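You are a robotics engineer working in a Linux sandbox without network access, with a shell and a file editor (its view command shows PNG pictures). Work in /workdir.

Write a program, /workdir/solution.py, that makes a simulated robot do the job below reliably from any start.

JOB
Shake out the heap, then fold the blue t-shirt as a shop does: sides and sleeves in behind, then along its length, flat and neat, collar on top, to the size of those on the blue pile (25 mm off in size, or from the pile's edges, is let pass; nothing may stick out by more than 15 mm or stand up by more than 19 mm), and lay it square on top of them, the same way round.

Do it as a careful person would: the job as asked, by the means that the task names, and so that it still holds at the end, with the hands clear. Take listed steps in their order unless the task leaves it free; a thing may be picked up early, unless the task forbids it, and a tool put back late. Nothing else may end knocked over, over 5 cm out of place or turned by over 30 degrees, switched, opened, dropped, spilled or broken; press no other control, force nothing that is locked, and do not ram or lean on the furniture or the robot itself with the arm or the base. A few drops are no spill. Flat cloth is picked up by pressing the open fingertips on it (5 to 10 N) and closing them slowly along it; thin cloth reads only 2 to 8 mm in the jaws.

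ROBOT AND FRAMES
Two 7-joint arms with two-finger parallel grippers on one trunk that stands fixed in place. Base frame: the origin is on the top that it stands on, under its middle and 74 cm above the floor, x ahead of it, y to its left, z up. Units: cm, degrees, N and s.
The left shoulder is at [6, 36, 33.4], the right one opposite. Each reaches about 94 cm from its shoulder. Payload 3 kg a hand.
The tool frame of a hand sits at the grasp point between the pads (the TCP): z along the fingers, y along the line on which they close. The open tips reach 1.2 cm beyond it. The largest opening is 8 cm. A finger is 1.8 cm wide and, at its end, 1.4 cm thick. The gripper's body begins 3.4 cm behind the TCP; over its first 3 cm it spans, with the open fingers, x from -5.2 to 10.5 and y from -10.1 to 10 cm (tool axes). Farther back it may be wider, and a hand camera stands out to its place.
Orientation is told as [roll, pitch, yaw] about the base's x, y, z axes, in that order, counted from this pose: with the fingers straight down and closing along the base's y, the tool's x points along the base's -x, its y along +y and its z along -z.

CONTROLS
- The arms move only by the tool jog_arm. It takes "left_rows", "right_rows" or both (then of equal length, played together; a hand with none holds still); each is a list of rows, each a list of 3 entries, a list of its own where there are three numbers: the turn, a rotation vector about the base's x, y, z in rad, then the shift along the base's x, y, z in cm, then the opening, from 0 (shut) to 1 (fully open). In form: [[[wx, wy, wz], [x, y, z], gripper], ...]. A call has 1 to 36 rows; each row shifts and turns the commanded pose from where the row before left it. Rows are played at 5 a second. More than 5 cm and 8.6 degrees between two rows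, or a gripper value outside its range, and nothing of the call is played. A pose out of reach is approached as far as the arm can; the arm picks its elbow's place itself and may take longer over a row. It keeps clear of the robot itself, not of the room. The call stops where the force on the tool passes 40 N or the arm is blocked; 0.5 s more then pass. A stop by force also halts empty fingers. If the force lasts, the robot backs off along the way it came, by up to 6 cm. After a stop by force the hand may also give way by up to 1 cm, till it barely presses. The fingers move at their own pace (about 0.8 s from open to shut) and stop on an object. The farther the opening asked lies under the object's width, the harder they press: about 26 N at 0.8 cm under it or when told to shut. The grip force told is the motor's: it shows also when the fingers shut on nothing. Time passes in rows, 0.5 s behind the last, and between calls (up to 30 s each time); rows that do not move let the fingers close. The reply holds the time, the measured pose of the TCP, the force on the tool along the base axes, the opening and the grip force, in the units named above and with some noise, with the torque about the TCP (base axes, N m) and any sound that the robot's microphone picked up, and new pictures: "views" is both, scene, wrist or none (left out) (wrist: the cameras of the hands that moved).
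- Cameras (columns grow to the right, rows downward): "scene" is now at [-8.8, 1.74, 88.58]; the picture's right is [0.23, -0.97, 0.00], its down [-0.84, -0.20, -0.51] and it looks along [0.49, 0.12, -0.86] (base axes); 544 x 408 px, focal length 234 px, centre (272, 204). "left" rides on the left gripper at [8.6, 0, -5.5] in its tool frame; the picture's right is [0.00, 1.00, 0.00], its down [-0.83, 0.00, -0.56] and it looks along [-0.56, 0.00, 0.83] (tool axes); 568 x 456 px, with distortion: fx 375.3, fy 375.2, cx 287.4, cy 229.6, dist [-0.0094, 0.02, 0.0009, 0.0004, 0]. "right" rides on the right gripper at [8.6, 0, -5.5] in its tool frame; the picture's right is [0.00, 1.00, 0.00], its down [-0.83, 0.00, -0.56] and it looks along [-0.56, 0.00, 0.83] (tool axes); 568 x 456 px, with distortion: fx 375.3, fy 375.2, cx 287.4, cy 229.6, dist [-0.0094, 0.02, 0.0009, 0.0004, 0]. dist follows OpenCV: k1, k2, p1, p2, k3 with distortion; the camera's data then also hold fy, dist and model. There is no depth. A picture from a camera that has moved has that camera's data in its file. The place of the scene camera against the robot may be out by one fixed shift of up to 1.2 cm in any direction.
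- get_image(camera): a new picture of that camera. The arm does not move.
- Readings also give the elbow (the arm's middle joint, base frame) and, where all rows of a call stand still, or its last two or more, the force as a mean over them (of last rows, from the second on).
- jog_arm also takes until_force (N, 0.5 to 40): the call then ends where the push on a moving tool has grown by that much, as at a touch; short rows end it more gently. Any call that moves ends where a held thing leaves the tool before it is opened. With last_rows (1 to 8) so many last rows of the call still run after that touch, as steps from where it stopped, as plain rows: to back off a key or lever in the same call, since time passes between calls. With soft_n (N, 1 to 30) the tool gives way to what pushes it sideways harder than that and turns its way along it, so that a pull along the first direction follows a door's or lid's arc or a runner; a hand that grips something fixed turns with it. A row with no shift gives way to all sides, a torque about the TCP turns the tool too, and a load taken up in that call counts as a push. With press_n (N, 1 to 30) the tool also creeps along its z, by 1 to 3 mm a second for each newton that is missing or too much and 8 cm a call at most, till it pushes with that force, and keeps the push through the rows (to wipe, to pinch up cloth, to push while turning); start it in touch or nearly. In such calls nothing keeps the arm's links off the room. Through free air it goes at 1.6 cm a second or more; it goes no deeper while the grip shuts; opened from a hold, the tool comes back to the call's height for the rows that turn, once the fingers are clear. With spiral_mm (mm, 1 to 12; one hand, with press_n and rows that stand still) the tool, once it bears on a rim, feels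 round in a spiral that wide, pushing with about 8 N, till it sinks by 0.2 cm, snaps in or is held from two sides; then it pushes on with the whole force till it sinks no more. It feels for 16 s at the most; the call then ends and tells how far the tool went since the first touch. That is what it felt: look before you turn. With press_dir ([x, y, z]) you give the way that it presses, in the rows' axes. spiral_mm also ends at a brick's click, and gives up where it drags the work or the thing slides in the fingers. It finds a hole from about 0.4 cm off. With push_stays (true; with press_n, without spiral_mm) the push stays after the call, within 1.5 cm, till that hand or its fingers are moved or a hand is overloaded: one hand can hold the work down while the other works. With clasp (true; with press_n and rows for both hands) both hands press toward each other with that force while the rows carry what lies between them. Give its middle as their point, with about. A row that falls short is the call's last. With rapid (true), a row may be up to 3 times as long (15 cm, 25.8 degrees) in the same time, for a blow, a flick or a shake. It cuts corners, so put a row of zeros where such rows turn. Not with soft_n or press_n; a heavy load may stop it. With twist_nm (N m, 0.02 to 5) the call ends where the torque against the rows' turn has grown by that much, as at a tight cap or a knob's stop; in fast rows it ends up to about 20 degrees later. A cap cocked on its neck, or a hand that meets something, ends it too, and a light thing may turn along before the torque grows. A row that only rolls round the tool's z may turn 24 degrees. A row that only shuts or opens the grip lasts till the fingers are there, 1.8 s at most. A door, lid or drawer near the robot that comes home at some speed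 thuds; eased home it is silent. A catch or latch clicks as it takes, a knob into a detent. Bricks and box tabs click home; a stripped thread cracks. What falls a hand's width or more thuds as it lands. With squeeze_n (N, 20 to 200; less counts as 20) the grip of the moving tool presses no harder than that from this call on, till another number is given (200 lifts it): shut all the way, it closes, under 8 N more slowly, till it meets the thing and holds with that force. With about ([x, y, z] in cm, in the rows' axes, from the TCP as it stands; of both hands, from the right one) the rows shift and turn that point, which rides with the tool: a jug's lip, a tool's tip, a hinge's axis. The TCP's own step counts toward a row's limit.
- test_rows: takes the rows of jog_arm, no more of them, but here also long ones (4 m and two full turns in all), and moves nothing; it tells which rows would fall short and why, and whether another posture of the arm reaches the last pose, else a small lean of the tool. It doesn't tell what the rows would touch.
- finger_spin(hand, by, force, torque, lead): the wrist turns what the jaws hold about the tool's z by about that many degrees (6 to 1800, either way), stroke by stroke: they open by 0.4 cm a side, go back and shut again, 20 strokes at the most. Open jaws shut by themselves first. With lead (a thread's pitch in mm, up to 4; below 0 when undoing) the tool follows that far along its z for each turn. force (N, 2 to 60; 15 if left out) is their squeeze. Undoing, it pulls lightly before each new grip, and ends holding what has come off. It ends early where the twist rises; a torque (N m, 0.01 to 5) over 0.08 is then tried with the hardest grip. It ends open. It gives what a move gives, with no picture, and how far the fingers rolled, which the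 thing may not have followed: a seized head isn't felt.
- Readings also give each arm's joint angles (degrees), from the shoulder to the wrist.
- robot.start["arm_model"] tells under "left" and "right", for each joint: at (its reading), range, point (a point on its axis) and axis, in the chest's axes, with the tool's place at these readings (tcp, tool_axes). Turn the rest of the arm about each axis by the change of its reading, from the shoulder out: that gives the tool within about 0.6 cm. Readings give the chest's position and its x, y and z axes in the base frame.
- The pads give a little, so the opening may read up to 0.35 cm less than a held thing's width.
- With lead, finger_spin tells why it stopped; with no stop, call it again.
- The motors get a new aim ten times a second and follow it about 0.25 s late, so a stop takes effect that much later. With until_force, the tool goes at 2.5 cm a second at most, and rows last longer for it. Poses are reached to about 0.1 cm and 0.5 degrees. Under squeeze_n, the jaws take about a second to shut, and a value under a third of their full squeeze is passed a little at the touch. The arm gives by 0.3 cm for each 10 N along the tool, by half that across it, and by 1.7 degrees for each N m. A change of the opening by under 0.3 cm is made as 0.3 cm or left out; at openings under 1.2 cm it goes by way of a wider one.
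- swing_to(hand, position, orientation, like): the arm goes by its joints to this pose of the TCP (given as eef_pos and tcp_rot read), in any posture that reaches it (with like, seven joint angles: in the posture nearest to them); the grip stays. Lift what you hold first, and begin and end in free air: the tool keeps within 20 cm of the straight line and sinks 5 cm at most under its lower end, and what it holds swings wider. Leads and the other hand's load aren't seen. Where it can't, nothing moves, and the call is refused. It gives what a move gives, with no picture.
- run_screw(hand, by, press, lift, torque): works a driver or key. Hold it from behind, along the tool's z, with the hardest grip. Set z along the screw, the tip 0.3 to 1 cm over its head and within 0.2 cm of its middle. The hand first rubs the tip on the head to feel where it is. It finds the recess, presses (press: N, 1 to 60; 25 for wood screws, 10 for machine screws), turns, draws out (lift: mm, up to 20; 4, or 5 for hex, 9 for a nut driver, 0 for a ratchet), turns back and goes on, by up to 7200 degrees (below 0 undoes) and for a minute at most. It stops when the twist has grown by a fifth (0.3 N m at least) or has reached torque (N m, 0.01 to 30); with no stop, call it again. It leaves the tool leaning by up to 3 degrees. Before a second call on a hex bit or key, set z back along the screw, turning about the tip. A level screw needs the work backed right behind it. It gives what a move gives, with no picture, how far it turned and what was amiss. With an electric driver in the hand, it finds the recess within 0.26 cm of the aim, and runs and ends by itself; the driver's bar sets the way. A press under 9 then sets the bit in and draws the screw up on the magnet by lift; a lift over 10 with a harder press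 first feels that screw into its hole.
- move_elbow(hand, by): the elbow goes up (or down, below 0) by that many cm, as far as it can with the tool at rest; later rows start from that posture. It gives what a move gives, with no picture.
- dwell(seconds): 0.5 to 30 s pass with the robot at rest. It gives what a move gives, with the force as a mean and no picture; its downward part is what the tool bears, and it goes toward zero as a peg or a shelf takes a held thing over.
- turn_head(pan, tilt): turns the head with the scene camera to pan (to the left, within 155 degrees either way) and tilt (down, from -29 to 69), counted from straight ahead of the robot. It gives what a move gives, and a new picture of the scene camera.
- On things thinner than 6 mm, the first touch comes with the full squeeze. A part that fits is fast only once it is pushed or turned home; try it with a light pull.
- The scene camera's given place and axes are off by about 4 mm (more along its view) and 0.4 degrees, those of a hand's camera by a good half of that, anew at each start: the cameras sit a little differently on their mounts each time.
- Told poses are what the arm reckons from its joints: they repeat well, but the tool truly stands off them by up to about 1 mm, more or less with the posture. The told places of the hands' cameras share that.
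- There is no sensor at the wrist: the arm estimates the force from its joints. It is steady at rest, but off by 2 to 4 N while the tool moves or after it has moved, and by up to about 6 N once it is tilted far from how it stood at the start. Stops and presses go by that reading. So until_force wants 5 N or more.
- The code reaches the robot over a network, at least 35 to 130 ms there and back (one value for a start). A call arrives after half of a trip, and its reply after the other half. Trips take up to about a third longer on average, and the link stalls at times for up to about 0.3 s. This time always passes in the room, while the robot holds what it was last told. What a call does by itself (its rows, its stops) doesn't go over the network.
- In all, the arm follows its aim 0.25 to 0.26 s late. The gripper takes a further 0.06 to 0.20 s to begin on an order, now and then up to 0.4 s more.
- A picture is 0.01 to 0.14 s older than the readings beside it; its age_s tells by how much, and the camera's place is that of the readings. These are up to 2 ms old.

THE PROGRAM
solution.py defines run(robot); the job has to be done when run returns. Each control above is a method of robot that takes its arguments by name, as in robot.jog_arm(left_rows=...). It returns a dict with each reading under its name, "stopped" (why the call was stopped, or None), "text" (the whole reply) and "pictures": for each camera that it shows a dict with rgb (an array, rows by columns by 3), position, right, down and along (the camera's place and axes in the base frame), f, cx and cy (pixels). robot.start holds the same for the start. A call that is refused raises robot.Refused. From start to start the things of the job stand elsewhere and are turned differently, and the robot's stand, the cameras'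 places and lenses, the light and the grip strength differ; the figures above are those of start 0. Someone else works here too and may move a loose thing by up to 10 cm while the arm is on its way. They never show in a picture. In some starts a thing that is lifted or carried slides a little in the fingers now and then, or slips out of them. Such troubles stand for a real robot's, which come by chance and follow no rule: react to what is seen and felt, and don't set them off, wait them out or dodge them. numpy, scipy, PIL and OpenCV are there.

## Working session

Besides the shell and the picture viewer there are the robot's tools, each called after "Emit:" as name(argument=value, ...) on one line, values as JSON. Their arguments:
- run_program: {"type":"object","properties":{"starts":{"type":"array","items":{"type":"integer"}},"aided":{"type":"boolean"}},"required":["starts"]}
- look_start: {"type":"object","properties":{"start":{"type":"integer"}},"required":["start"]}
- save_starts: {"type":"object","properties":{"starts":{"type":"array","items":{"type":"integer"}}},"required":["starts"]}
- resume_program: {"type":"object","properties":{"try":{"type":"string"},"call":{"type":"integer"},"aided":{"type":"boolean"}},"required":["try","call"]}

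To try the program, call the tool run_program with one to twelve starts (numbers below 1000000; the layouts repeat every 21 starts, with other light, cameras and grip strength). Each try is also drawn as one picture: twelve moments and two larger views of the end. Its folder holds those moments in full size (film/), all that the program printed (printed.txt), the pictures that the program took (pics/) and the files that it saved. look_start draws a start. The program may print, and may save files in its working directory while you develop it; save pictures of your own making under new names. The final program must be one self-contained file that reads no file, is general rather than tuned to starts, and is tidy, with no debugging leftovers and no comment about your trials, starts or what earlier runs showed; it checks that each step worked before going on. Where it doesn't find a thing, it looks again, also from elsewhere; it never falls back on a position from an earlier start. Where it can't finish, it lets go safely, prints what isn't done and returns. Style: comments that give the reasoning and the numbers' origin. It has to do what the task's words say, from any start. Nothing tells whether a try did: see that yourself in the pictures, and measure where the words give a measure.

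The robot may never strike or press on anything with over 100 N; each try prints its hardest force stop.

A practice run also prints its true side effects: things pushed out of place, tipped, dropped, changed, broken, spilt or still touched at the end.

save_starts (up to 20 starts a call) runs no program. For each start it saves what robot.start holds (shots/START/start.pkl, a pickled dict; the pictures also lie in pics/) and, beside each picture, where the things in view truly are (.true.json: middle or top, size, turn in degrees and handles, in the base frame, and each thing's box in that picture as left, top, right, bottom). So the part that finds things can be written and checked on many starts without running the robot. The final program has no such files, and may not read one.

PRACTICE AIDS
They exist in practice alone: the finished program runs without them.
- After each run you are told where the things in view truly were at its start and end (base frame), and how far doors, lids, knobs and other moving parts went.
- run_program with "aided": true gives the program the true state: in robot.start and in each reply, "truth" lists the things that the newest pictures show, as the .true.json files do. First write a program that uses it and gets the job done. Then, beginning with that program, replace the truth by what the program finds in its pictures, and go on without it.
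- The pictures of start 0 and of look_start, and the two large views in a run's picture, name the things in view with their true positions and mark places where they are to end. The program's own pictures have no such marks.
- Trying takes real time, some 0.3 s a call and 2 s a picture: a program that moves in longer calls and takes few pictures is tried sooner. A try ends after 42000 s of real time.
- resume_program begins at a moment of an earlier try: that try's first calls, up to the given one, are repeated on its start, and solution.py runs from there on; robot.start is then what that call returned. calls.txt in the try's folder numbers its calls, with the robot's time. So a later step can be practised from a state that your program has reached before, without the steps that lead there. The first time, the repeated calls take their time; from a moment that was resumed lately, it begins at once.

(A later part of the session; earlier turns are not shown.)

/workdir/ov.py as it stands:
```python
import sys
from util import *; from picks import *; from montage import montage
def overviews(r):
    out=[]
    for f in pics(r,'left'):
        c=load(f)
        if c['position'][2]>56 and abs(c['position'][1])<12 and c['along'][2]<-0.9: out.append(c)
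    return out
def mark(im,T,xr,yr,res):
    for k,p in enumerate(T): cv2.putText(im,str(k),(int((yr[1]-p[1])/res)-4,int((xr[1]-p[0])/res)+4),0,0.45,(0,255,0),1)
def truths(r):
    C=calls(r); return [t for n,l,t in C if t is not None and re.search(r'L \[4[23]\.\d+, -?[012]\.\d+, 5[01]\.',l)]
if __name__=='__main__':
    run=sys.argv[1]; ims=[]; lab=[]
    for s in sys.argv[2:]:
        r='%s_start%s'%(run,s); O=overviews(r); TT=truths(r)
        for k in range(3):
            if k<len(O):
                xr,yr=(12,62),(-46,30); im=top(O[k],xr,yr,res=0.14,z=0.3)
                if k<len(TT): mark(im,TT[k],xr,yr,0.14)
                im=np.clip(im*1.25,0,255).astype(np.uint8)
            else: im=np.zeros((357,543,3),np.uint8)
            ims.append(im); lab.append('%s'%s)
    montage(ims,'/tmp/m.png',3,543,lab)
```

```bash
cd /workdir && cat mock.py kin.py; echo ------; cat /tmp/d10.py; echo -----; cat /tmp/v1.py; echo -----; cat /tmp/v2.py; echo ----; cat stereo.py util.py montage.py; cat lg; ls runs runs/014_start3 runs/016_start3
```

```text
"""Kinematic dry run: checks a program's moves for reach, elbow place and row limits."""
import numpy as np, pickle, copy
from kin import *
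class Refused(Exception): pass
def segdist(a,b,c,d):
    t=np.linspace(0,1,9)[:,None]; return np.linalg.norm((a+(b-a)*t)[:,None]-(c+(d-c)*t)[None],axis=2).min()
class Mock:
    Refused=Refused
    def __init__(s,st=None,quiet=False):
        s.start=st or pickle.load(open('/workdir/shots/0/start.pkl','rb')); s.t=0; s.quiet=quiet
        s.q={h:np.array(s.start[h+'_joint angles'],float) for h in ARM}
        s.g={h:s.start[h+'_opening']/8 for h in ARM}
    def state(s):
        r=dict(s.start); r['time']=s.t; r['stopped']=None; r['text']=''
        for h,a in ARM.items():
            p,R,P,_=a.fk(s.q[h]); r[h+'_eef_pos']=np.round(p,1).tolist(); r[h+'_tcp_rot']=np.round(to_rpy(R),1).tolist(); r[h+'_opening']=max(0.4,s.g[h]*8); r[h+'_joint angles']=s.q[h].tolist(); r[h+'_elbow']=P[3].tolist()
        return r
    def gap(s):
        S={}
        for h,a in ARM.items():
            p,R,P,_=a.fk(s.q[h]); z=R[:,2]; y=R[:,1]; x=R[:,0]
            S[h]=[(P[3],P[4],6),(P[4],P[6],6.5),(P[6],p-z*10,5),(p-z*7-y*7.5,p-z*7+y*7.5,3.2),(p-z*7,p-z*6+x*8.6,2.5),(p-z*3,p,1.5),(P[1],P[3],7),(P[0]*[1,1,0],P[0],8.5)]
        return min((segdist(a,b,c,d)-r-t,i,j) for i,(a,b,r) in enumerate(S['left']) for j,(c,d,t) in enumerate(S['right']))
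    def jog_arm(s,left_rows=None,right_rows=None,rapid=False,**k):
        R_={h:r for h,r in(('left',left_rows),('right',right_rows)) if r is not None}
        cur={h:ARM[h].fk(s.q[h])[:2] for h in R_}; worst={h:0 for h in R_}; E={h:[] for h in R_}; Q={h:[] for h in R_}; gap=(99,0,0)
        n=len(left_rows or right_rows); assert 1<=n<=36 and all(len(r)==n for r in R_.values())
        for i in range(n):
            for h,rows in R_.items():
                w,d,g=rows[i]; p,R=cur[h]
                assert np.linalg.norm(d)<=5*(3 if rapid else 1) and np.degrees(np.linalg.norm(w))<=8.6*(3 if rapid else 1) and 0<=g<=1
                p=p+d; R=Rot.from_rotvec(w).as_matrix()@R; s.g[h]=g; cur[h]=(p,R)
                s.q[h],e,er,P=ARM[h].ik(s.q[h],p,R); worst[h]=max(worst[h],e,er/3); E[h]+=[P[3],P[4]]; Q[h].append(s.q[h])
            gap=min(gap,s.gap())
        for h in R_:
            e=np.array(E[h]); q=np.array(Q[h])
            flags=('SHORT %.1f '%worst[h] if worst[h]>0.3 else '')+('WALL ' if e[:,0].min()<-12 or e[::2,1].min()<-40.5 or e[:,1].min()<-46 else '')+('GAP %.1f %d %d '%gap if gap[0]<3 else '')+('Q6 ' if q[:,5].min()<-10 else '')
            if flags or not s.quiet: print('   t=%.0f'%s.t,h,np.round(cur[h][0]),'q',np.round(s.q[h]).astype(int),'min x %.0f min y %.0f q4 %.0f'%(e[:,0].min(),e[:,1].min(),q[:,3].max()),flags)
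        s.t+=0.2*n+0.6
        return s.state()
    def swing_to(s,hand,position,orientation,like=None):
        if not s.quiet: print('   swing',hand,np.round(np.array(like)).astype(int))
        s.q[hand]=ARM[hand].ik(like,np.array(position),rpy(*orientation))[0]; s.t+=1.5; return s.state()
    def move_elbow(s,hand,by): s.t+=1; return s.state()
    def test_rows(s,**k): return {'text':''}
    def get_image(s,camera): return s.state()
    def turn_head(s,**k): s.t+=1.3; return s.state()
    def dwell(s,seconds): s.t+=seconds; return s.state()
import numpy as np, pickle
from scipy.spatial.transform import Rotation as Rot
R0=np.diag([-1.,1.,-1.])
def rpy(r,p,y): return Rot.from_euler('xyz',[r,p,y],degrees=True).as_matrix()@R0
def to_rpy(R): return Rot.from_matrix(R@R0.T).as_euler('xyz',degrees=True)
S=pickle.load(open('/workdir/shots/0/start.pkl','rb'))
def rod(a,t):
    K=np.array([[0,-a[2],a[1]],[a[2],0,-a[0]],[-a[1],a[0],0]]); return np.eye(3)+np.sin(t)*K+(1-np.cos(t))*K@K
class Arm:
    def __init__(s,h):
        m=S['arm_model'][h]; s.h=h
        s.at=np.array(m['at']); s.rng=np.array(m['range']); s.pt=np.array(m['point'])+[0,0,33.4]
        s.ax=np.array(m['axis']); s.ax/=np.linalg.norm(s.ax,axis=1)[:,None]
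        s.tcp=np.array(m['tcp'])+[0,0,33.4]; s.R=np.array(m['tool_axes']).T
    def fk(s,q):
        R=np.eye(3); t=np.zeros(3); P=[];A=[]
        for i in range(7):
            p=R@s.pt[i]+t; a=R@s.ax[i]; P.append(p);A.append(a)
            Q=rod(a,np.radians(q[i]-s.at[i])); R=Q@R; t=Q@(t-p)+p
        return R@s.tcp+t,R@s.R,np.array(P),np.array(A)
    def ik(s,q,p,R,it=30,null=0.0):
        q=np.array(q,float)
        for _ in range(it):
            x,Q,P,A=s.fk(q)
            e=np.r_[(p-x)/100,Rot.from_matrix(R@Q.T).as_rotvec()*0.3]
            if np.linalg.norm(e)<1e-4 and not null: break
            J=np.vstack([np.cross(A,(x-P)/100).T,A.T*0.3])
            Ji=J.T@np.linalg.inv(J@J.T+1e-4*np.eye(6))
            d=Ji@e
            if null: d+=(np.eye(7)-Ji@J)@(np.radians(np.array([0,0,0,120,0,60,0])-q))*null
            d*=min(1,0.2/np.abs(d).max())
            q=np.clip(q+np.degrees(d),s.rng[:,0],s.rng[:,1])
        x,Q,P,A=s.fk(q)
        return q,np.linalg.norm(p-x),np.degrees(Rot.from_matrix(R@Q.T).magnitude()),P
    def go(s,q,p,R,null=0.0):
        x,Q,_,_=s.fk(q); p=np.array(p,float); w=Rot.from_matrix(R@Q.T).as_rotvec()
        n=int(max(np.linalg.norm(p-x)/4,np.linalg.norm(w)/0.12))+1
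        for k in range(1,n+1):
            q,e,er,P=s.ik(q,x+(p-x)*k/n,Rot.from_rotvec(w*k/n).as_matrix()@Q,it=8 if k<n else 40,null=null)
        return q,e,er,P
ARM={h:Arm(h) for h in('left','right')}
if __name__=='__main__':
    np.set_printoptions(precision=1,suppress=True,linewidth=200)
    a=ARM['left']; print(a.fk([12.9, -39.5, 14.7, 116.1, -21.1, 49.2, 35.0])[0])
    for null in (0,0.05):
        q=a.at
        for p,o in [([45,55,45],(0,34,0)),([48,12,40],(0,34,0)),([45,10,20],(0,0,0)),([45,10,4.6],(0,0,0)),([45,10,40],(0,0,0)),([45,15,75],(0,-60,0))]:
            q,e,er,P=a.go(q,p,rpy(*o),null); print(q,round(e,2),P[3])
        b=ARM['right']; q=b.at
        for p,o in [([48,0,45],(0,34,0)),([45,-30,45],(0,0,0)),([37.86,-32.37,44.91],(8.8,-23.9,30.3))]:
            q,e,er,P=b.go(q,p,rpy(*o),null); print(q,round(e,2),P[3])
------
import sys; sys.path.insert(0,'/workdir')
import os; os.chdir('/tmp')
from mock import Mock
exec(open('/workdir/solution.py').read()); ARM_START=None
def blob(x0,x1,y0,y1):
    X,Y=np.meshgrid(np.arange(x0,x1,.25),np.arange(y0,y1,.25)); return np.stack([X.ravel(),Y.ravel()],1)
m=Mock(quiet=len(sys.argv)>1); b=Bot(m); m.quiet,q=True,m.quiet; overview(b); m.start=m.state(); m.quiet=q
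shirt_pts=lambda *a,**k:blob(28,53,-43,-8.5)
fit_outline=lambda m,g:(g,0)
if len(sys.argv)>2: HOME=eval(sys.argv[2])
run(m)
-----
import sys; sys.path.insert(0,'/workdir')
import os,re,glob; os.chdir('/tmp')
exec(open('/workdir/lib4.py').read()); os.chdir('/workdir')
from util import load
from ov import overviews
# print landmark and strip measures
for k in (0,1,3,4,5,8,9,10,11):
    O=overviews('014_start%d'%k)
    for i,c in enumerate(O[:2]):
        z=(0.3,1.2)[i]; G=np.stack([GX,GY,GX*0+z],-1); m=blue(c['rgb']); S=sample(c,filled(m),G); B=sample(c,m,G)
        ink=ndi.binary_erosion(S,iterations=4)&~B&(GY<30)
        l,n=ndi.label(ndi.binary_dilation(ink,np.ones((7,1))))
        out=[]
        for j in range(1,n+1):
            w=(l==j)&ink
            if w.sum()>15: out.append((float(GX[w].min()),float(GX[w].max()),float(GY[w].min()),float(GY[w].max()),int(w.sum())))
        print(k,i,sorted(out,key=lambda t:-t[3])[:4])
-----
import sys; sys.path.insert(0,'/workdir')
import os,re,glob; os.chdir('/tmp')
exec(open('/workdir/lib4.py').read()); os.chdir('/workdir')
from util import load
import json
for k in range(12):
    r='runs/014_start%d'%k; L=open(r+'/log.txt').read().split('\n'); H=[]
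    for l in L:
        m=re.match(r'(\d+) (\w+) t=([\d.]+) real=(\d+) L (\[.*?\]) .* R (\[.*?\]) ',l)
        if m: last=(np.array(eval(m[5])),np.array(eval(m[6])))
        if l.startswith('hang'): H.append((l[:30],last))
    F=sorted(glob.glob(r+'/pics/*_scene.png'))
    for name,(A,B) in H:
        best=None
        for f in F:
            c=load(f); u=np.linspace(0,1,101); d=np.arange(0,80,0.5)
            P=A+(B-A)*u[None,:,None]-d[:,None,None]*np.array([0,0,1.]); M=sample(c,filled(blue(c['rgb'])),P)
            sc=M[:10,3:8].sum()+M[:10,-8:-3].sum()
            if best is None or sc>best[0]: best=(sc,f,M)
        M=best[2]; top=np.array([d[M[:,j]].min() if M[:,j].any() else np.nan for j in range(101)])
        t=np.nan_to_num(top[::10]); t[0]=t[-1]=0; Q=A+(B-A)*u[::10,None]-t[:,None]*[0,0,1]
        print(k,name,best[1][-13:-10],'w %.1f len %.1f'%(np.linalg.norm(A-B),np.linalg.norm(np.diff(Q,axis=0),axis=1).sum()),top[5::10])
----
import sys
from util import *; from montage import montage
from scipy import ndimage as ndi
def plane(c,X,Y,z,g):
    uv=project(c,np.stack([X,Y,X*0+z],-1)).astype(np.float32)
    return cv2.remap(g,uv[...,0],uv[...,1],cv2.INTER_LINEAR)
def band(c):
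    g=np.log(c['rgb'].astype(np.float32).sum(2)+20)
    d=cv2.GaussianBlur(g,(0,0),1.0)-cv2.GaussianBlur(g,(0,0),4)
    return np.tanh(d/0.02).astype(np.float32)
def heights(a,b,xr,yr,zs,res=0.15,win=1.0):
    X,Y=np.meshgrid(np.arange(xr[1],xr[0],-res),np.arange(yr[1],yr[0],-res),indexing='ij')
    ga,gb=band(a),band(b); S=lambda v:cv2.GaussianBlur(v,(0,0),win/res)
    best=None
    for dx in (-0.3,-0.15,0,0.15,0.3):
        C=[]
        for z in zs:
            A,B=plane(a,X,Y,z,ga),plane(b,X+dx,Y,z,gb)
            C.append(S(A*B)/np.sqrt(S(A*A)*S(B*B)+1e-6))
        C=np.array(C); sc=C.max(0).mean()
        if best is None or sc>best[0]: best=(sc,dx,C)
    C=best[2]; return zs[C.argmax(0)],C.max(0),best[:2]
def show(a,b,xr,yr,z0=0):
    zs=np.arange(z0-1,z0+6.5,0.1); H,C,inf=heights(a,b,xr,yr,zs); print(inf)
    im=cv2.applyColorMap(np.clip((H-z0)/5*255,0,255).astype(np.uint8),cv2.COLORMAP_TURBO); im[C<0.3]=0
    for i in range(15,H.shape[0],22):
        for j in range(10,H.shape[1]-10,28):
            if C[i,j]>0.3: cv2.putText(im,'%d'%round((H[i,j]-z0)*10),(j-8,i+4),0,0.33,(255,255,255),1)
    return [np.clip(top(b,xr,yr,0.15,z0+1.5)*1.3,0,255).astype(np.uint8),im]
if __name__=='__main__':
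    r='runs/015_start3/pics/%03d_left.png'
    ims=show(load(r%60),load(r%61),(22,58),(-45,15))+show(load(r%62),load(r%63),(22,58),(-25,35))+show(load(r%77),load(r%79),(22,58),(-10,50))
    montage(ims,'/tmp/m.png',2,800)
import numpy as np, cv2, json, pickle
def project(c,P):
    P=np.asarray(P,float)-np.asarray(c['position'])
    z=P@np.asarray(c['along']); z=np.where(z<1e-3,1e-3,z)
    x=P@np.asarray(c['right'])/z; y=P@np.asarray(c['down'])/z
    if 'dist' in c:
        k1,k2,p1,p2,k3=c['dist']; r2=np.minimum(x*x+y*y,2.0); g=1+k1*r2+k2*r2**2+k3*r2**3
        x,y=x*g+2*p1*x*y+p2*(r2+2*x*x),y*g+p1*(r2+2*y*y)+2*p2*x*y
    return np.stack([c['cx']+c['f']*x,c['cy']+c.get('fy',c['f'])*y],-1)
def top(c,xr=(-40,70),yr=(-70,110),res=0.2,z=0,grid=True):
    xs=np.arange(xr[1],xr[0],-res); ys=np.arange(yr[1],yr[0],-res)
    X,Y=np.meshgrid(xs,ys,indexing='ij')
    uv=project(c,np.stack([X,Y,X*0+z],-1)).astype(np.float32)
    im=cv2.remap(np.ascontiguousarray(c['rgb'][...,::-1]),uv[...,0],uv[...,1],cv2.INTER_CUBIC)
    if grid:
        ov=im.copy()
        for x in range(-100,150,10):
            r=int(round((xr[1]-x)/res)); cv2.line(ov,(0,r),(im.shape[1],r),(0,255,255),1); cv2.putText(im,str(x),(2,r-2),0,0.4,(0,0,255),1);cv2.putText(ov,str(x),(2,r-2),0,0.4,(0,0,255),1)
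        for y in range(-150,150,10):
            r=int(round((yr[1]-y)/res)); cv2.line(ov,(r,0),(r,im.shape[0]),(0,255,255),1); cv2.putText(im,str(y),(r+2,12),0,0.4,(0,0,255),1);cv2.putText(ov,str(y),(r+2,12),0,0.4,(0,0,255),1)
        im=cv2.addWeighted(im,0.75,ov,0.25,0)
    return im
def load(p):
    c=json.load(open(p[:-4]+'.json')); c['rgb']=cv2.imread(p)[...,::-1].copy(); return c
import sys,cv2,numpy as np
def montage(files,out,cols=4,w=400,labels=None):
    ims=[]
    for i,f in enumerate(files):
        im=cv2.imread(f) if isinstance(f,str) else f
        if im is None: im=np.zeros((408,544,3),np.uint8)
        im=cv2.resize(im,(w,int(round(im.shape[0]*w/im.shape[1]))),interpolation=cv2.INTER_AREA if im.shape[1]>w else cv2.INTER_CUBIC)
        t=labels[i] if labels else (f.replace('runs/','').replace('pics/','').replace('.png','') if isinstance(f,str) else '')
        cv2.putText(im,t,(3,13),0,0.45,(0,0,0),3); cv2.putText(im,t,(3,13),0,0.45,(0,255,255),1); ims.append(im)
    H=max(i.shape[0] for i in ims); ims=[np.pad(i,((0,H-i.shape[0]),(0,0),(0,0))) for i in ims]
    while len(ims)%cols: ims.append(ims[0]*0)
    cv2.imwrite(out,np.vstack([np.hstack(ims[i:i+cols]) for i in range(0,len(ims),cols)]))
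if __name__=='__main__': montage(sys.argv[3:],'/tmp/m.png',int(sys.argv[1]),int(sys.argv[2]))
#!/bin/bash
grep -v "   q " runs/$1/log.txt | sed -E 's/ E \[[^]]*\]//g; s/, /,/g' | cut -c1-${2:-200}
runs:
002_start1
003_start0
004_start0
004_start1
005_start0
005_start1
005_start10
005_start2
005_start3
005_start4
005_start6
005_start9
006_start0
006_start11
006_start3
007_start0
007_start1
007_start10
007_start13
007_start18
007_start2
007_start3
007_start4
007_start5
007_start6
007_start7
007_start9
008_start0
008_start1
008_start2
008_start3
009_start0
009_start1
009_start10
009_start11
009_start2
009_start3
009_start4
009_start5
009_start6
009_start7
009_start8
009_start9
010_start0
010_start1
010_start10
010_start11
010_start2
010_start3
010_start4
010_start5
010_start6
010_start7
010_start8
010_start9
011_start2
012_start4
013_start0
013_start1
013_start10
013_start11
013_start2
013_start3
013_start4
013_start5
013_start6
013_start7
013_start8
013_start9
014_start0
014_start1
014_start10
014_start11
014_start2
014_start3
014_start4
014_start5
014_start6
014_start7
014_start8
014_start9
015_start3
016_start3

runs/014_start3:
calls.txt
film
film.png
log.txt
pics
printed.txt
solution.py

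runs/016_start3:
calls.txt
film
film.png
log.txt
pics
printed.txt
solution.py
```

```bash
cd /workdir && cat ov2.py pk.py; for d in runs/014_start*; do echo "== $d"; cat $d/printed.txt | cut -c1-220 | head -40; done | head -300; nproc; free -g
```

```text
import sys
from ov import *
run=sys.argv[1]; ims=[]; lab=[]
for s in sys.argv[2:]:
    r='%s_start%s'%(run,s); O=overviews(r); TT=truths(r)
    for k in range(2):
        if k<len(O):
            xr,yr=(12,62),(-46,30); im=top(O[k],xr,yr,res=0.16,z=0.3)
            if k<len(TT): mark(im,TT[k],xr,yr,0.16)
            im=np.clip(im*1.25,0,255).astype(np.uint8)
        else: im=np.zeros((313,475,3),np.uint8)
        ims.append(im); lab.append('%s'%s)
montage(ims,'/tmp/m.png',4,475,lab)
import sys
from util import *; from picks import *; from montage import montage
run=sys.argv[1]; ims=[]; lab=[]
for s in sys.argv[2:]:
    r='%s_start%s'%(run,s); c=load(pics(r,'left')[-1])
    im=top(c,(12,62),(18,68),res=0.1,z=6.0); ims.append(np.clip(im*1.3,0,255).astype(np.uint8)); lab.append(s)
montage(ims,'/tmp/m.png',3,500,lab)
== runs/014_start0
variant 0 10 0.7 0.5
pile Rect(35.1 59.6 a=0.7 35.0x27.5)
     [('folde', [35.1, 60.3, 3.7], 92.0), ('folde', [34.5, 59.8, 1.7], 89.0)]
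first [29.25 17.  ] 58
tail [46.25  2.5 ] -80
  held {'left': (0, 1.7), 'right': (2, 2.1)} t 27.5
again: no room for the arm
  held {'left': (0, 1.7), 'right': (2, 2.0)} t 45.8
hang diagonal span 78.2 print 0.000 [ 1  6 14 41 41 40 39 37 31 29] 41.0 34
regrasp right [17.   10.25] 57
  held {'left': (0, 1.6), 'right': (3, 1.8)} t 63.1
  held {'left': (0, 1.6), 'right': (3, 1.9)} t 72.3
hang side span 47.9 print 0.056 [41 37 39 42 45 48 50 52 61 60] 63.5 89
seam 49.8 line [ 35.81 -34.75] [39.75 16.75]
line pinch 0 0.32 0.43
line span 63.3 [-0.4, 1.3, 1.2] [-0.7, 2.7, -2.4]
strip y -42.0 25.2 x [(30.0, 51.5), (29.5, 50.5), (28.25, 49.75), (27.75, 49.75), (28.0, 50.0), (29.25, 52.75), (29.25, 50.25)] top [4.7]
push side 1 along 2.8 across -17.7 turn -0.7 spot -1.1
pile Rect(37.9 41.6 a=0.0 35.2x27.2)
     [('folde', [37.9, 42.2, 3.7], 91.0), ('folde', [37.4, 41.9, 1.7], 88.0)]
middle pinch 0.7 0.43 0.61 w 18.8
pile Rect(38.2 42.2 a=1.6 34.0x32.3)
     [('folde', [37.9, 42.2, 3.7], 91.0), ('folde', [37.4, 41.9, 1.7], 88.0)]
top [12.5]
== runs/014_start1
variant 1 10 0.7 1.5
pile Rect(34.9 62.0 a=4.4 35.0x27.5)
     [('folde', [34.9, 62.1, 3.7], 95.0), ('folde', [34.5, 61.2, 1.7], 93.0)]
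first [53.25  2.75] 61
tail [39.75 -5.5 ] -93
  held {'left': (3, 0.2), 'right': (2, 1.9)} t 28.4
  held {'left': (3, 0.3), 'right': (2, 1.9)} t 38.9
hang sleeves span 63.2 print 0.040 [ 6 26 55 54 53 52 51 50 49 50] 55.5 24
regrasp left [32.75 11.5 ] -70
  held {'left': (0, 1.5), 'right': (2, 1.9)} t 52.2
again: no room for the arm
  held {'left': (0, 1.6), 'right': (2, 1.9)} t 69.7
hang diagonal span 79.0 print 0.000 [ 2  8 16 40 43 42 41 37 31 22] 43.5 40
regrasp right [19.5  9. ] 59
  held {'left': (0, 1.6), 'right': (3, 1.9)} t 84.0
  held {'left': (0, 1.6), 'right': (3, 1.9)} t 94.5
hang side span 53.3 print 0.047 [ 1 12 42 45 46 47 49 50 70 56] 70.5 85
seam 55.2 line [ 35.76 -35.5 ] [45.25 16.25]
line pinch 1 0.59 0.44
line span 54.3 [0.7, -1.1, -0.9] [-0.8, 3.4, 0.2]
strip y -37.2 29.2 x [(31.5, 57.5), (29.0, 58.5), (27.25, 57.5), (26.25, 56.5), (25.25, 55.75), (23.75, 55.0), (22.75, 56.75)] top [4.5]
push side 1 along 2.3 across -20.1 turn -4.4 spot -0.1
FAILED no pile
== runs/014_start10
variant 2 10 0.85 0.5
pile Rect(35.1 48.8 a=0.0 35.2x27.5)
     [('folde', [35.2, 48.2, 3.7], 89.0), ('folde', [34.7, 48.0, 1.7], 87.0)]
first [29.  17.5] 59
tail [46.    5.75] -76
  held {'left': (0, 1.3), 'right': (2, 2.1)} t 32.0
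again: no room for the arm
  held {'left': (0, 1.3), 'right': (2, 2.1)} t 50.0
hang diagonal span 78.8 print 0.000 [ 3  9 18 44 43 41 40 38 31 23] 44.0 34
regrasp right [15.75 10.  ] 63
  held {'left': (0, 1.3), 'right': (3, 1.9)} t 68.0
  held {'left': (0, 1.3), 'right': (3, 1.9)} t 79.3
hang side span 58.4 print 0.039 [32 38 43 44 45 44 58 64 51 51] 64.5 75
seam 56.0 line [ 35.72 -34.5 ] [46.  21.5]
FAILED empty hand
== runs/014_start11
variant 3 10 0.85 1.5
pile Rect(32.4 62.4 a=-12.5 35.5x27.8)
     [('folde', [32.3, 62.8, 3.7], 78.0)]
first [29.   17.25] 59
tail [50.5  4. ] -94
  held {'left': (0, 1.8), 'right': (2, 2.1)} t 36.1
  held {'left': (0, 1.9), 'right': (2, 2.1)} t 51.2
hang diagonal span 75.6 print 0.000 [ 1  9 18 44 44 43 42 40 35 33] 44.0 33
regrasp right [17. 10.] 58
  held {'left': (0, 1.8), 'right': (3, 2.3)} t 65.7
  held {'left': (0, 1.9), 'right': (3, 2.6)} t 77.0
hang side span 57.1 print 0.039 [ 0 39 40 42 43 44 47 67 51 52] 67.0 74
seam 53.2 line [ 35.84 -33.25] [43.25 23.  ]
line pinch 3 0.41 0.41
line span 63.1 [-0.1, -2.4, 0.0] [0.0, 1.7, -0.5]
strip y -42.5 26.5 x [(27.5, 53.5), (27.25, 54.0), (27.25, 53.75), (28.0, 53.5), (28.5, 53.0), (29.0, 52.5), (29.0, 52.5)] top [4.6]
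push side 1 along 8.7 across -19.2 turn 6.2 spot -6.0
FAILED no pile
== runs/014_start2
variant 2 10 0.85 0.5
pile Rect(34.4 57.2 a=2.9 35.1x27.5)
     [('folde', [34.3, 57.1, 3.7], 93.0), ('folde', [34.0, 56.5, 1.7], 91.0)]
first [29.   17.25] 62
tail [49.    3.25] -86
  held {'left': (0, 1.6), 'right': (2, 2.0)} t 27.9
  held {'left': (0, 1.6), 'right': (2, 2.0)} t 41.8
hang diagonal span 76.9 print 0.000 [ 1  7 15 36 43 42 41 39 34 31] 43.0 37
regrasp right [17.5  9.5] 54
  held {'left': (0, 1.6), 'right': (3, 2.2)} t 58.6
again: empty hand
tail [ 48.  -20.5] 91
  held {'left': (0, 1.5), 'right': (2, 1.6)} t 87.0
again: no room for the arm
again: no room for the arm
  held {'left': (0, 1.6), 'right': (2, 1.5)} t 102.5
hang diagonal span 78.7 print 0.000 [ 0  7 14 21 26 26 26 22 17 11] 28.5 57
regrasp right [25.    8.25] 69
  held {'left': (0, 1.3), 'right': (1, 3.0)} t 119.7
FAILED not spread
== runs/014_start3
variant 3 10 0.85 1.5
pile Rect(35.1 51.9 a=1.7 35.3x27.6)
     [('folde', [35.3, 51.8, 3.7], 92.0), ('folde', [34.7, 51.3, 1.7], 89.0)]
first [29.25 17.25] 59
tail [48.75  2.  ] -87
  held {'left': (0, 1.6), 'right': (2, 2.1)} t 28.0
  held {'left': (0, 1.7), 'right': (2, 2.1)} t 37.6
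hang diagonal span 67.1 print 0.000 [ 5 15 23 49 49 49 49 47 45 36] 49.5 51
regrasp right [20.   8.5] 62
  held {'left': (0, 1.7), 'right': (3, 1.7)} t 50.9
  held {'left': (0, 1.7), 'right': (3, 1.7)} t 63.5
hang side span 55.0 print 0.043 [40 41 43 46 47 49 52 67 64 54] 68.0 77
seam 52.0 line [ 35.81 -35.  ] [42.   23.25]
line pinch 3 0.52 0.85
line span 63.2 [0.0, -2.6, -2.5] [1.7, 0.8, -0.2]
strip y -42.0 26.2 x [(28.25, 53.5), (28.0, 53.25), (27.75, 52.5), (28.0, 52.5), (28.0, 52.5), (28.0, 52.5), (28.25, 52.5)] top [3.4]
push side 1 along 2.8 across -9.9 turn -1.7 spot -2.5
pile Rect(38.0 42.0 a=1.2 35.3x27.6)
     [('folde', [38.2, 42.3, 3.7], 91.0), ('folde', [37.6, 41.9, 1.7], 89.0)]
middle pinch 0.85 0.63 0.67 w 21.3
pile Rect(38.1 41.2 a=2.7 34.8x32.2)
     [('folde', [38.2, 42.3, 3.7], 91.0), ('folde', [37.6, 41.9, 1.7], 89.0)]
top [9.2]
== runs/014_start4
variant 0 16 0.7 0.5
pile Rect(33.4 56.4 a=-5.6 34.8x27.2)
     [('folde', [33.0, 56.6, 3.7], 84.0), ('folde', [32.5, 56.8, 1.7], 82.0)]
first [29.5  17.25] 59
tail [47.75  3.  ] -86
  held {'left': (0, 2.2), 'right': (2, 2.1)} t 32.4
  held {'left': (0, 2.2), 'right': (2, 2.1)} t 47.4
hang diagonal span 73.6 print 0.000 [ 2  9 18 43 43 42 41 39 33 30] 43.5 34
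regrasp right [17.   10.25] 53
  held {'left': (0, 2.3), 'right': (3, 2.3)} t 64.1
  held {'left': (0, 2.2), 'right': (3, 2.2)} t 79.7
hang side span 53.2 print 0.037 [15 37 41 43 44 44 45 49 63 53] 64.5 87
seam 52.2 line [ 41.9  -34.75] [42.25 20.5 ]
line pinch 0 0.38 0.36
line span 63.2 [-0.4, -0.8, -0.5] [-0.5, -0.7, 1.1]
strip y -43.0 25.0 x [(31.25, 52.25), (26.5, 52.25), (26.0, 51.5), (26.0, 51.5), (26.25, 51.25), (27.5, 51.5), (29.25, 51.75)] top [4.6]
push side 1 along 5.7 across -14.0 turn 2.8 spot -5.1
pile Rect(37.8 42.0 a=-2.7 34.7x27.2)
     [('folde', [37.5, 42.2, 3.7], 87.0), ('folde', [37.0, 42.2, 1.7], 85.0)]
middle pinch 0.7 0.44 0.4 w 22.3
pile Rect(37.0 43.0 a=0.0 36.0x34.0)
     [('folde', [37.5, 42.2, 3.7], 87.0), ('folde', [37.0, 42.2, 1.7], 85.0)]
top [10.6]
== runs/014_start5
variant 1 16 0.7 1.5
pile Rect(33.5 59.0 a=-4.8 35.2x27.6)
     [('folde', [32.9, 58.9, 3.7], 86.0), ('folde', [32.4, 59.1, 1.7], 83.0)]
first [29.75 17.75] 55
tail [47.75  2.  ] -82
  held {'left': (0, 2.7), 'right': (2, 1.2)} t 26.5
  held {'left': (0, 2.7), 'right': (2, 1.2)} t 41.1
hang diagonal span 76.5 print 0.000 [ 1  8 16 43 42 40 39 37 31 30] 43.0 33
regrasp right [16.75 10.25] 58
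  held {'left': (0, 2.6), 'right': (3, 1.3)} t 57.9
  held {'left': (0, 2.6), 'right': (3, 1.8)} t 76.6
hang side span 56.0 print 0.042 [ 2 40 41 42 45 48 51 56 59 60] 62.5 79
seam 56.0 line [ 41.88 -35.  ] [46.   21.25]
line pinch 1 0.4 0.4
line span 56.5 [-1.8, -1.3, 0.3] [0.2, 0.3, -0.4]
strip y -43.0 24.0 x [(29.0, 56.0), (28.0, 55.75), (27.25, 55.25), (26.75, 55.0), (26.5, 55.25), (25.75, 55.0), (24.25, 56.0)] top [3.1]
push side 1 along 5.6 across -16.7 turn 2.4 spot -4.0
pile Rect(37.7 42.4 a=-1.6 35.3x27.6)
     [('folde', [37.3, 42.3, 3.7], 88.0), ('folde', [36.8, 42.2, 1.7], 86.0)]
middle pinch 0.7 0.59 0.34 w 25.0
pile Rect(37.5 43.3 a=-1.3 35.4x34.9)
     [('folde', [37.3, 42.3, 3.7], 88.0), ('folde', [36.8, 42.2, 1.7], 86.0)]
top [8.6]
== runs/014_start6
variant 2 16 0.85 0.5
pile Rect(33.4 59.5 a=7.0 35.4x27.8)
     [('folde', [33.2, 59.8, 3.7], 98.0), ('folde', [32.9, 58.6, 1.7], 95.0)]
first [53.75  2.75] 66
tail [49.5 -6. ] -105
  held {'left': (0, 2.5), 'right': (2, 2.3)} t 29.8
again: no room for the arm
again: stopped in row 1 (right hand): the arm was blocked (hand on something outside); the commanded pose is now the measured one
again: no room for the arm
  held {'left': (0, 2.4), 'right': (2, 2.2)} t 51.4
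hang sleeve left span 78.5 print 0.000 [ 2  7 15 29 20 12 10  8  5  4] 29.5 34
regrasp right [25.    4.75] 42
  held {'left': (0, 2.4), 'right': (3, 5.3)} t 66.2
  held {'left': (0, 2.5), 'right': (3, 3.8)} t 80.8
hang other span 43.6 print 0.015 [ 5 27 48 48 49 50 49 49 51 58] 61.5 100
again: no room for the arm
FAILED not spread
== runs/014_start7
variant 3 16 0.85 1.5
pile Rect(33.9 57.3 a=3.2 35.6x27.9)
     [('folde', [33.6, 57.3, 3.7], 94.0), ('folde', [33.2, 56.6, 1.7], 91.0)]
first [29.25 17.  ] 61
tail [47.25  1.25] -80
  held {'left': (0, 1.5), 'right': (2, 2.1)} t 31.0
  held {'left': (0, 1.5), 'right': (2, 2.0)} t 47.3
hang diagonal span 77.3 print 0.000 [ 2  8 16 42 42 40 39 38 31 23] 42.5 34
regrasp right [17.25 10.5 ] 52
  held {'left': (0, 1.4), 'right': (3, 2.1)} t 61.6
  held {'left': (0, 1.4), 'right': (3, 2.0)} t 78.2
hang side span 52.9 print 0.034 [ 2 38 39 42 44 46 49 52 66 53] 67.5 87
FAILED no room for the arm
== runs/014_start8
variant 0 10 0.7 0.5
pile Rect(32.3 59.7 a=14.0 35.0x27.6)
     [('folde', [31.9, 59.4, 3.7], 105.0), ('folde', [31.8, 58.7, 1.7], 102.0)]
first [29.5  17.75] 58
tail [46.25  1.75] -79
  held {'left': (0, 2.2), 'right': (2, 1.5)} t 30.2
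  held {'left': (0, 2.2), 'right': (2, 1.5)} t 41.9
hang diagonal span 70.2 print 0.000 [ 3 11 20 47 47 47 47 45 43 33] 47.5 38
regrasp right [17.75  8.  ] 62
  held {'left': (0, 2.3), 'right': (3, 1.4)} t 55.3
  held {'left': (0, 2.3), 'right': (3, 1.4)} t 66.7
hang side span 54.5 print 0.042 [35 41 46 48 48 49 51 61 63 58] 64.0 81
seam 53.8 line [ 35.78 -36.75] [43.75 22.75]
line pinch 0 0.25 0.36
line span 63.4 [2.2, -1.3, 3.0] [0.9, 0.7, -0.9]
strip y -41.5 26.0 x [(28.25, 52.0), (27.0, 52.75), (26.75, 52.0), (26.5, 52.0), (27.75, 51.75), (28.75, 53.0), (30.25, 52.0)] top [4.7]
push side 1 along 3.5 across -18.3 turn -14.0 spot 0.1
pile Rect(37.5 42.4 a=0.0 35.0x27.2)
     [('folde', [37.1, 42.3, 3.7], 90.0), ('folde', [36.6, 42.1, 1.7], 88.0)]
middle pinch 0.7 0.34 0.42 w 22.3
pile Rect(36.3 44.5 a=0.6 36.6x30.3)
     [('folde', [37.1, 42.3, 3.7], 90.0), ('folde', [36.6, 42.1, 1.7], 88.0)]
top [10.0]
== runs/014_start9
variant 1 10 0.7 1.5
pile Rect(32.4 61.6 a=8.9 35.3x27.7)
     [('folde', [32.0, 61.4, 3.7], 100.0)]
first [53.25  2.5 ] 55
tail [40.5 -1. ] -80
  held {'left': (3, 1.1), 'right': (2, 1.8)} t 31.4
  held {'left': (3, 1.1), 'right': (2, 1.7)} t 42.7
hang sleeves span 68.3 print 0.053 [ 4  8 49 49 49 50 49 49 48  5] 51.0 28
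regrasp left [30.75 13.5 ] -67
  held {'left': (0, 1.8), 'right': (2, 1.7)} t 57.4
again: no room for the arm
again: stopped in row 1 (right hand): the arm was blocked; the commanded pose is now the measured one
again: no room for the arm
  held {'left': (0, 1.7), 'right': (2, 1.7)} t 77.5
hang diagonal span 78.5 print 0.000 [ 1  8 16 38 42 41 39 36 30 20] 43.0 36
regrasp right [19.5  8. ] 58
  held {'left': (0, 1.7), 'right': (3, 1.4)} t 96.3
  held {'left': (0, 1.6), 'right': (3, 1.3)} t 106.9
hang side span 53.2 print 0.057 [ 1  9 41 43 44 45 46 47 68 49] 68.5 84
seam 50.8 line [ 35.82 -35.75] [40.75 16.5 ]
line pinch 1 0.42 0.42
line span 55.4 [-0.4, -3.3, -0.5] [0.3, 1.0, 1.5]
strip y -40.2 27.2 x [(27.0, 57.5), (24.75, 56.5), (24.5, 56.0), (23.5, 55.75), (23.75, 55.75), (24.5, 55.25), (25.75, 55.75)] top [3.9]
push side 1 along 4.0 across -20.0 turn -8.9 spot -0.8
FAILED no pile
2
               total        used        free      shared  buff/cache   available
Mem:               3           0           3           0           0           3
Swap:              0           0           0
```

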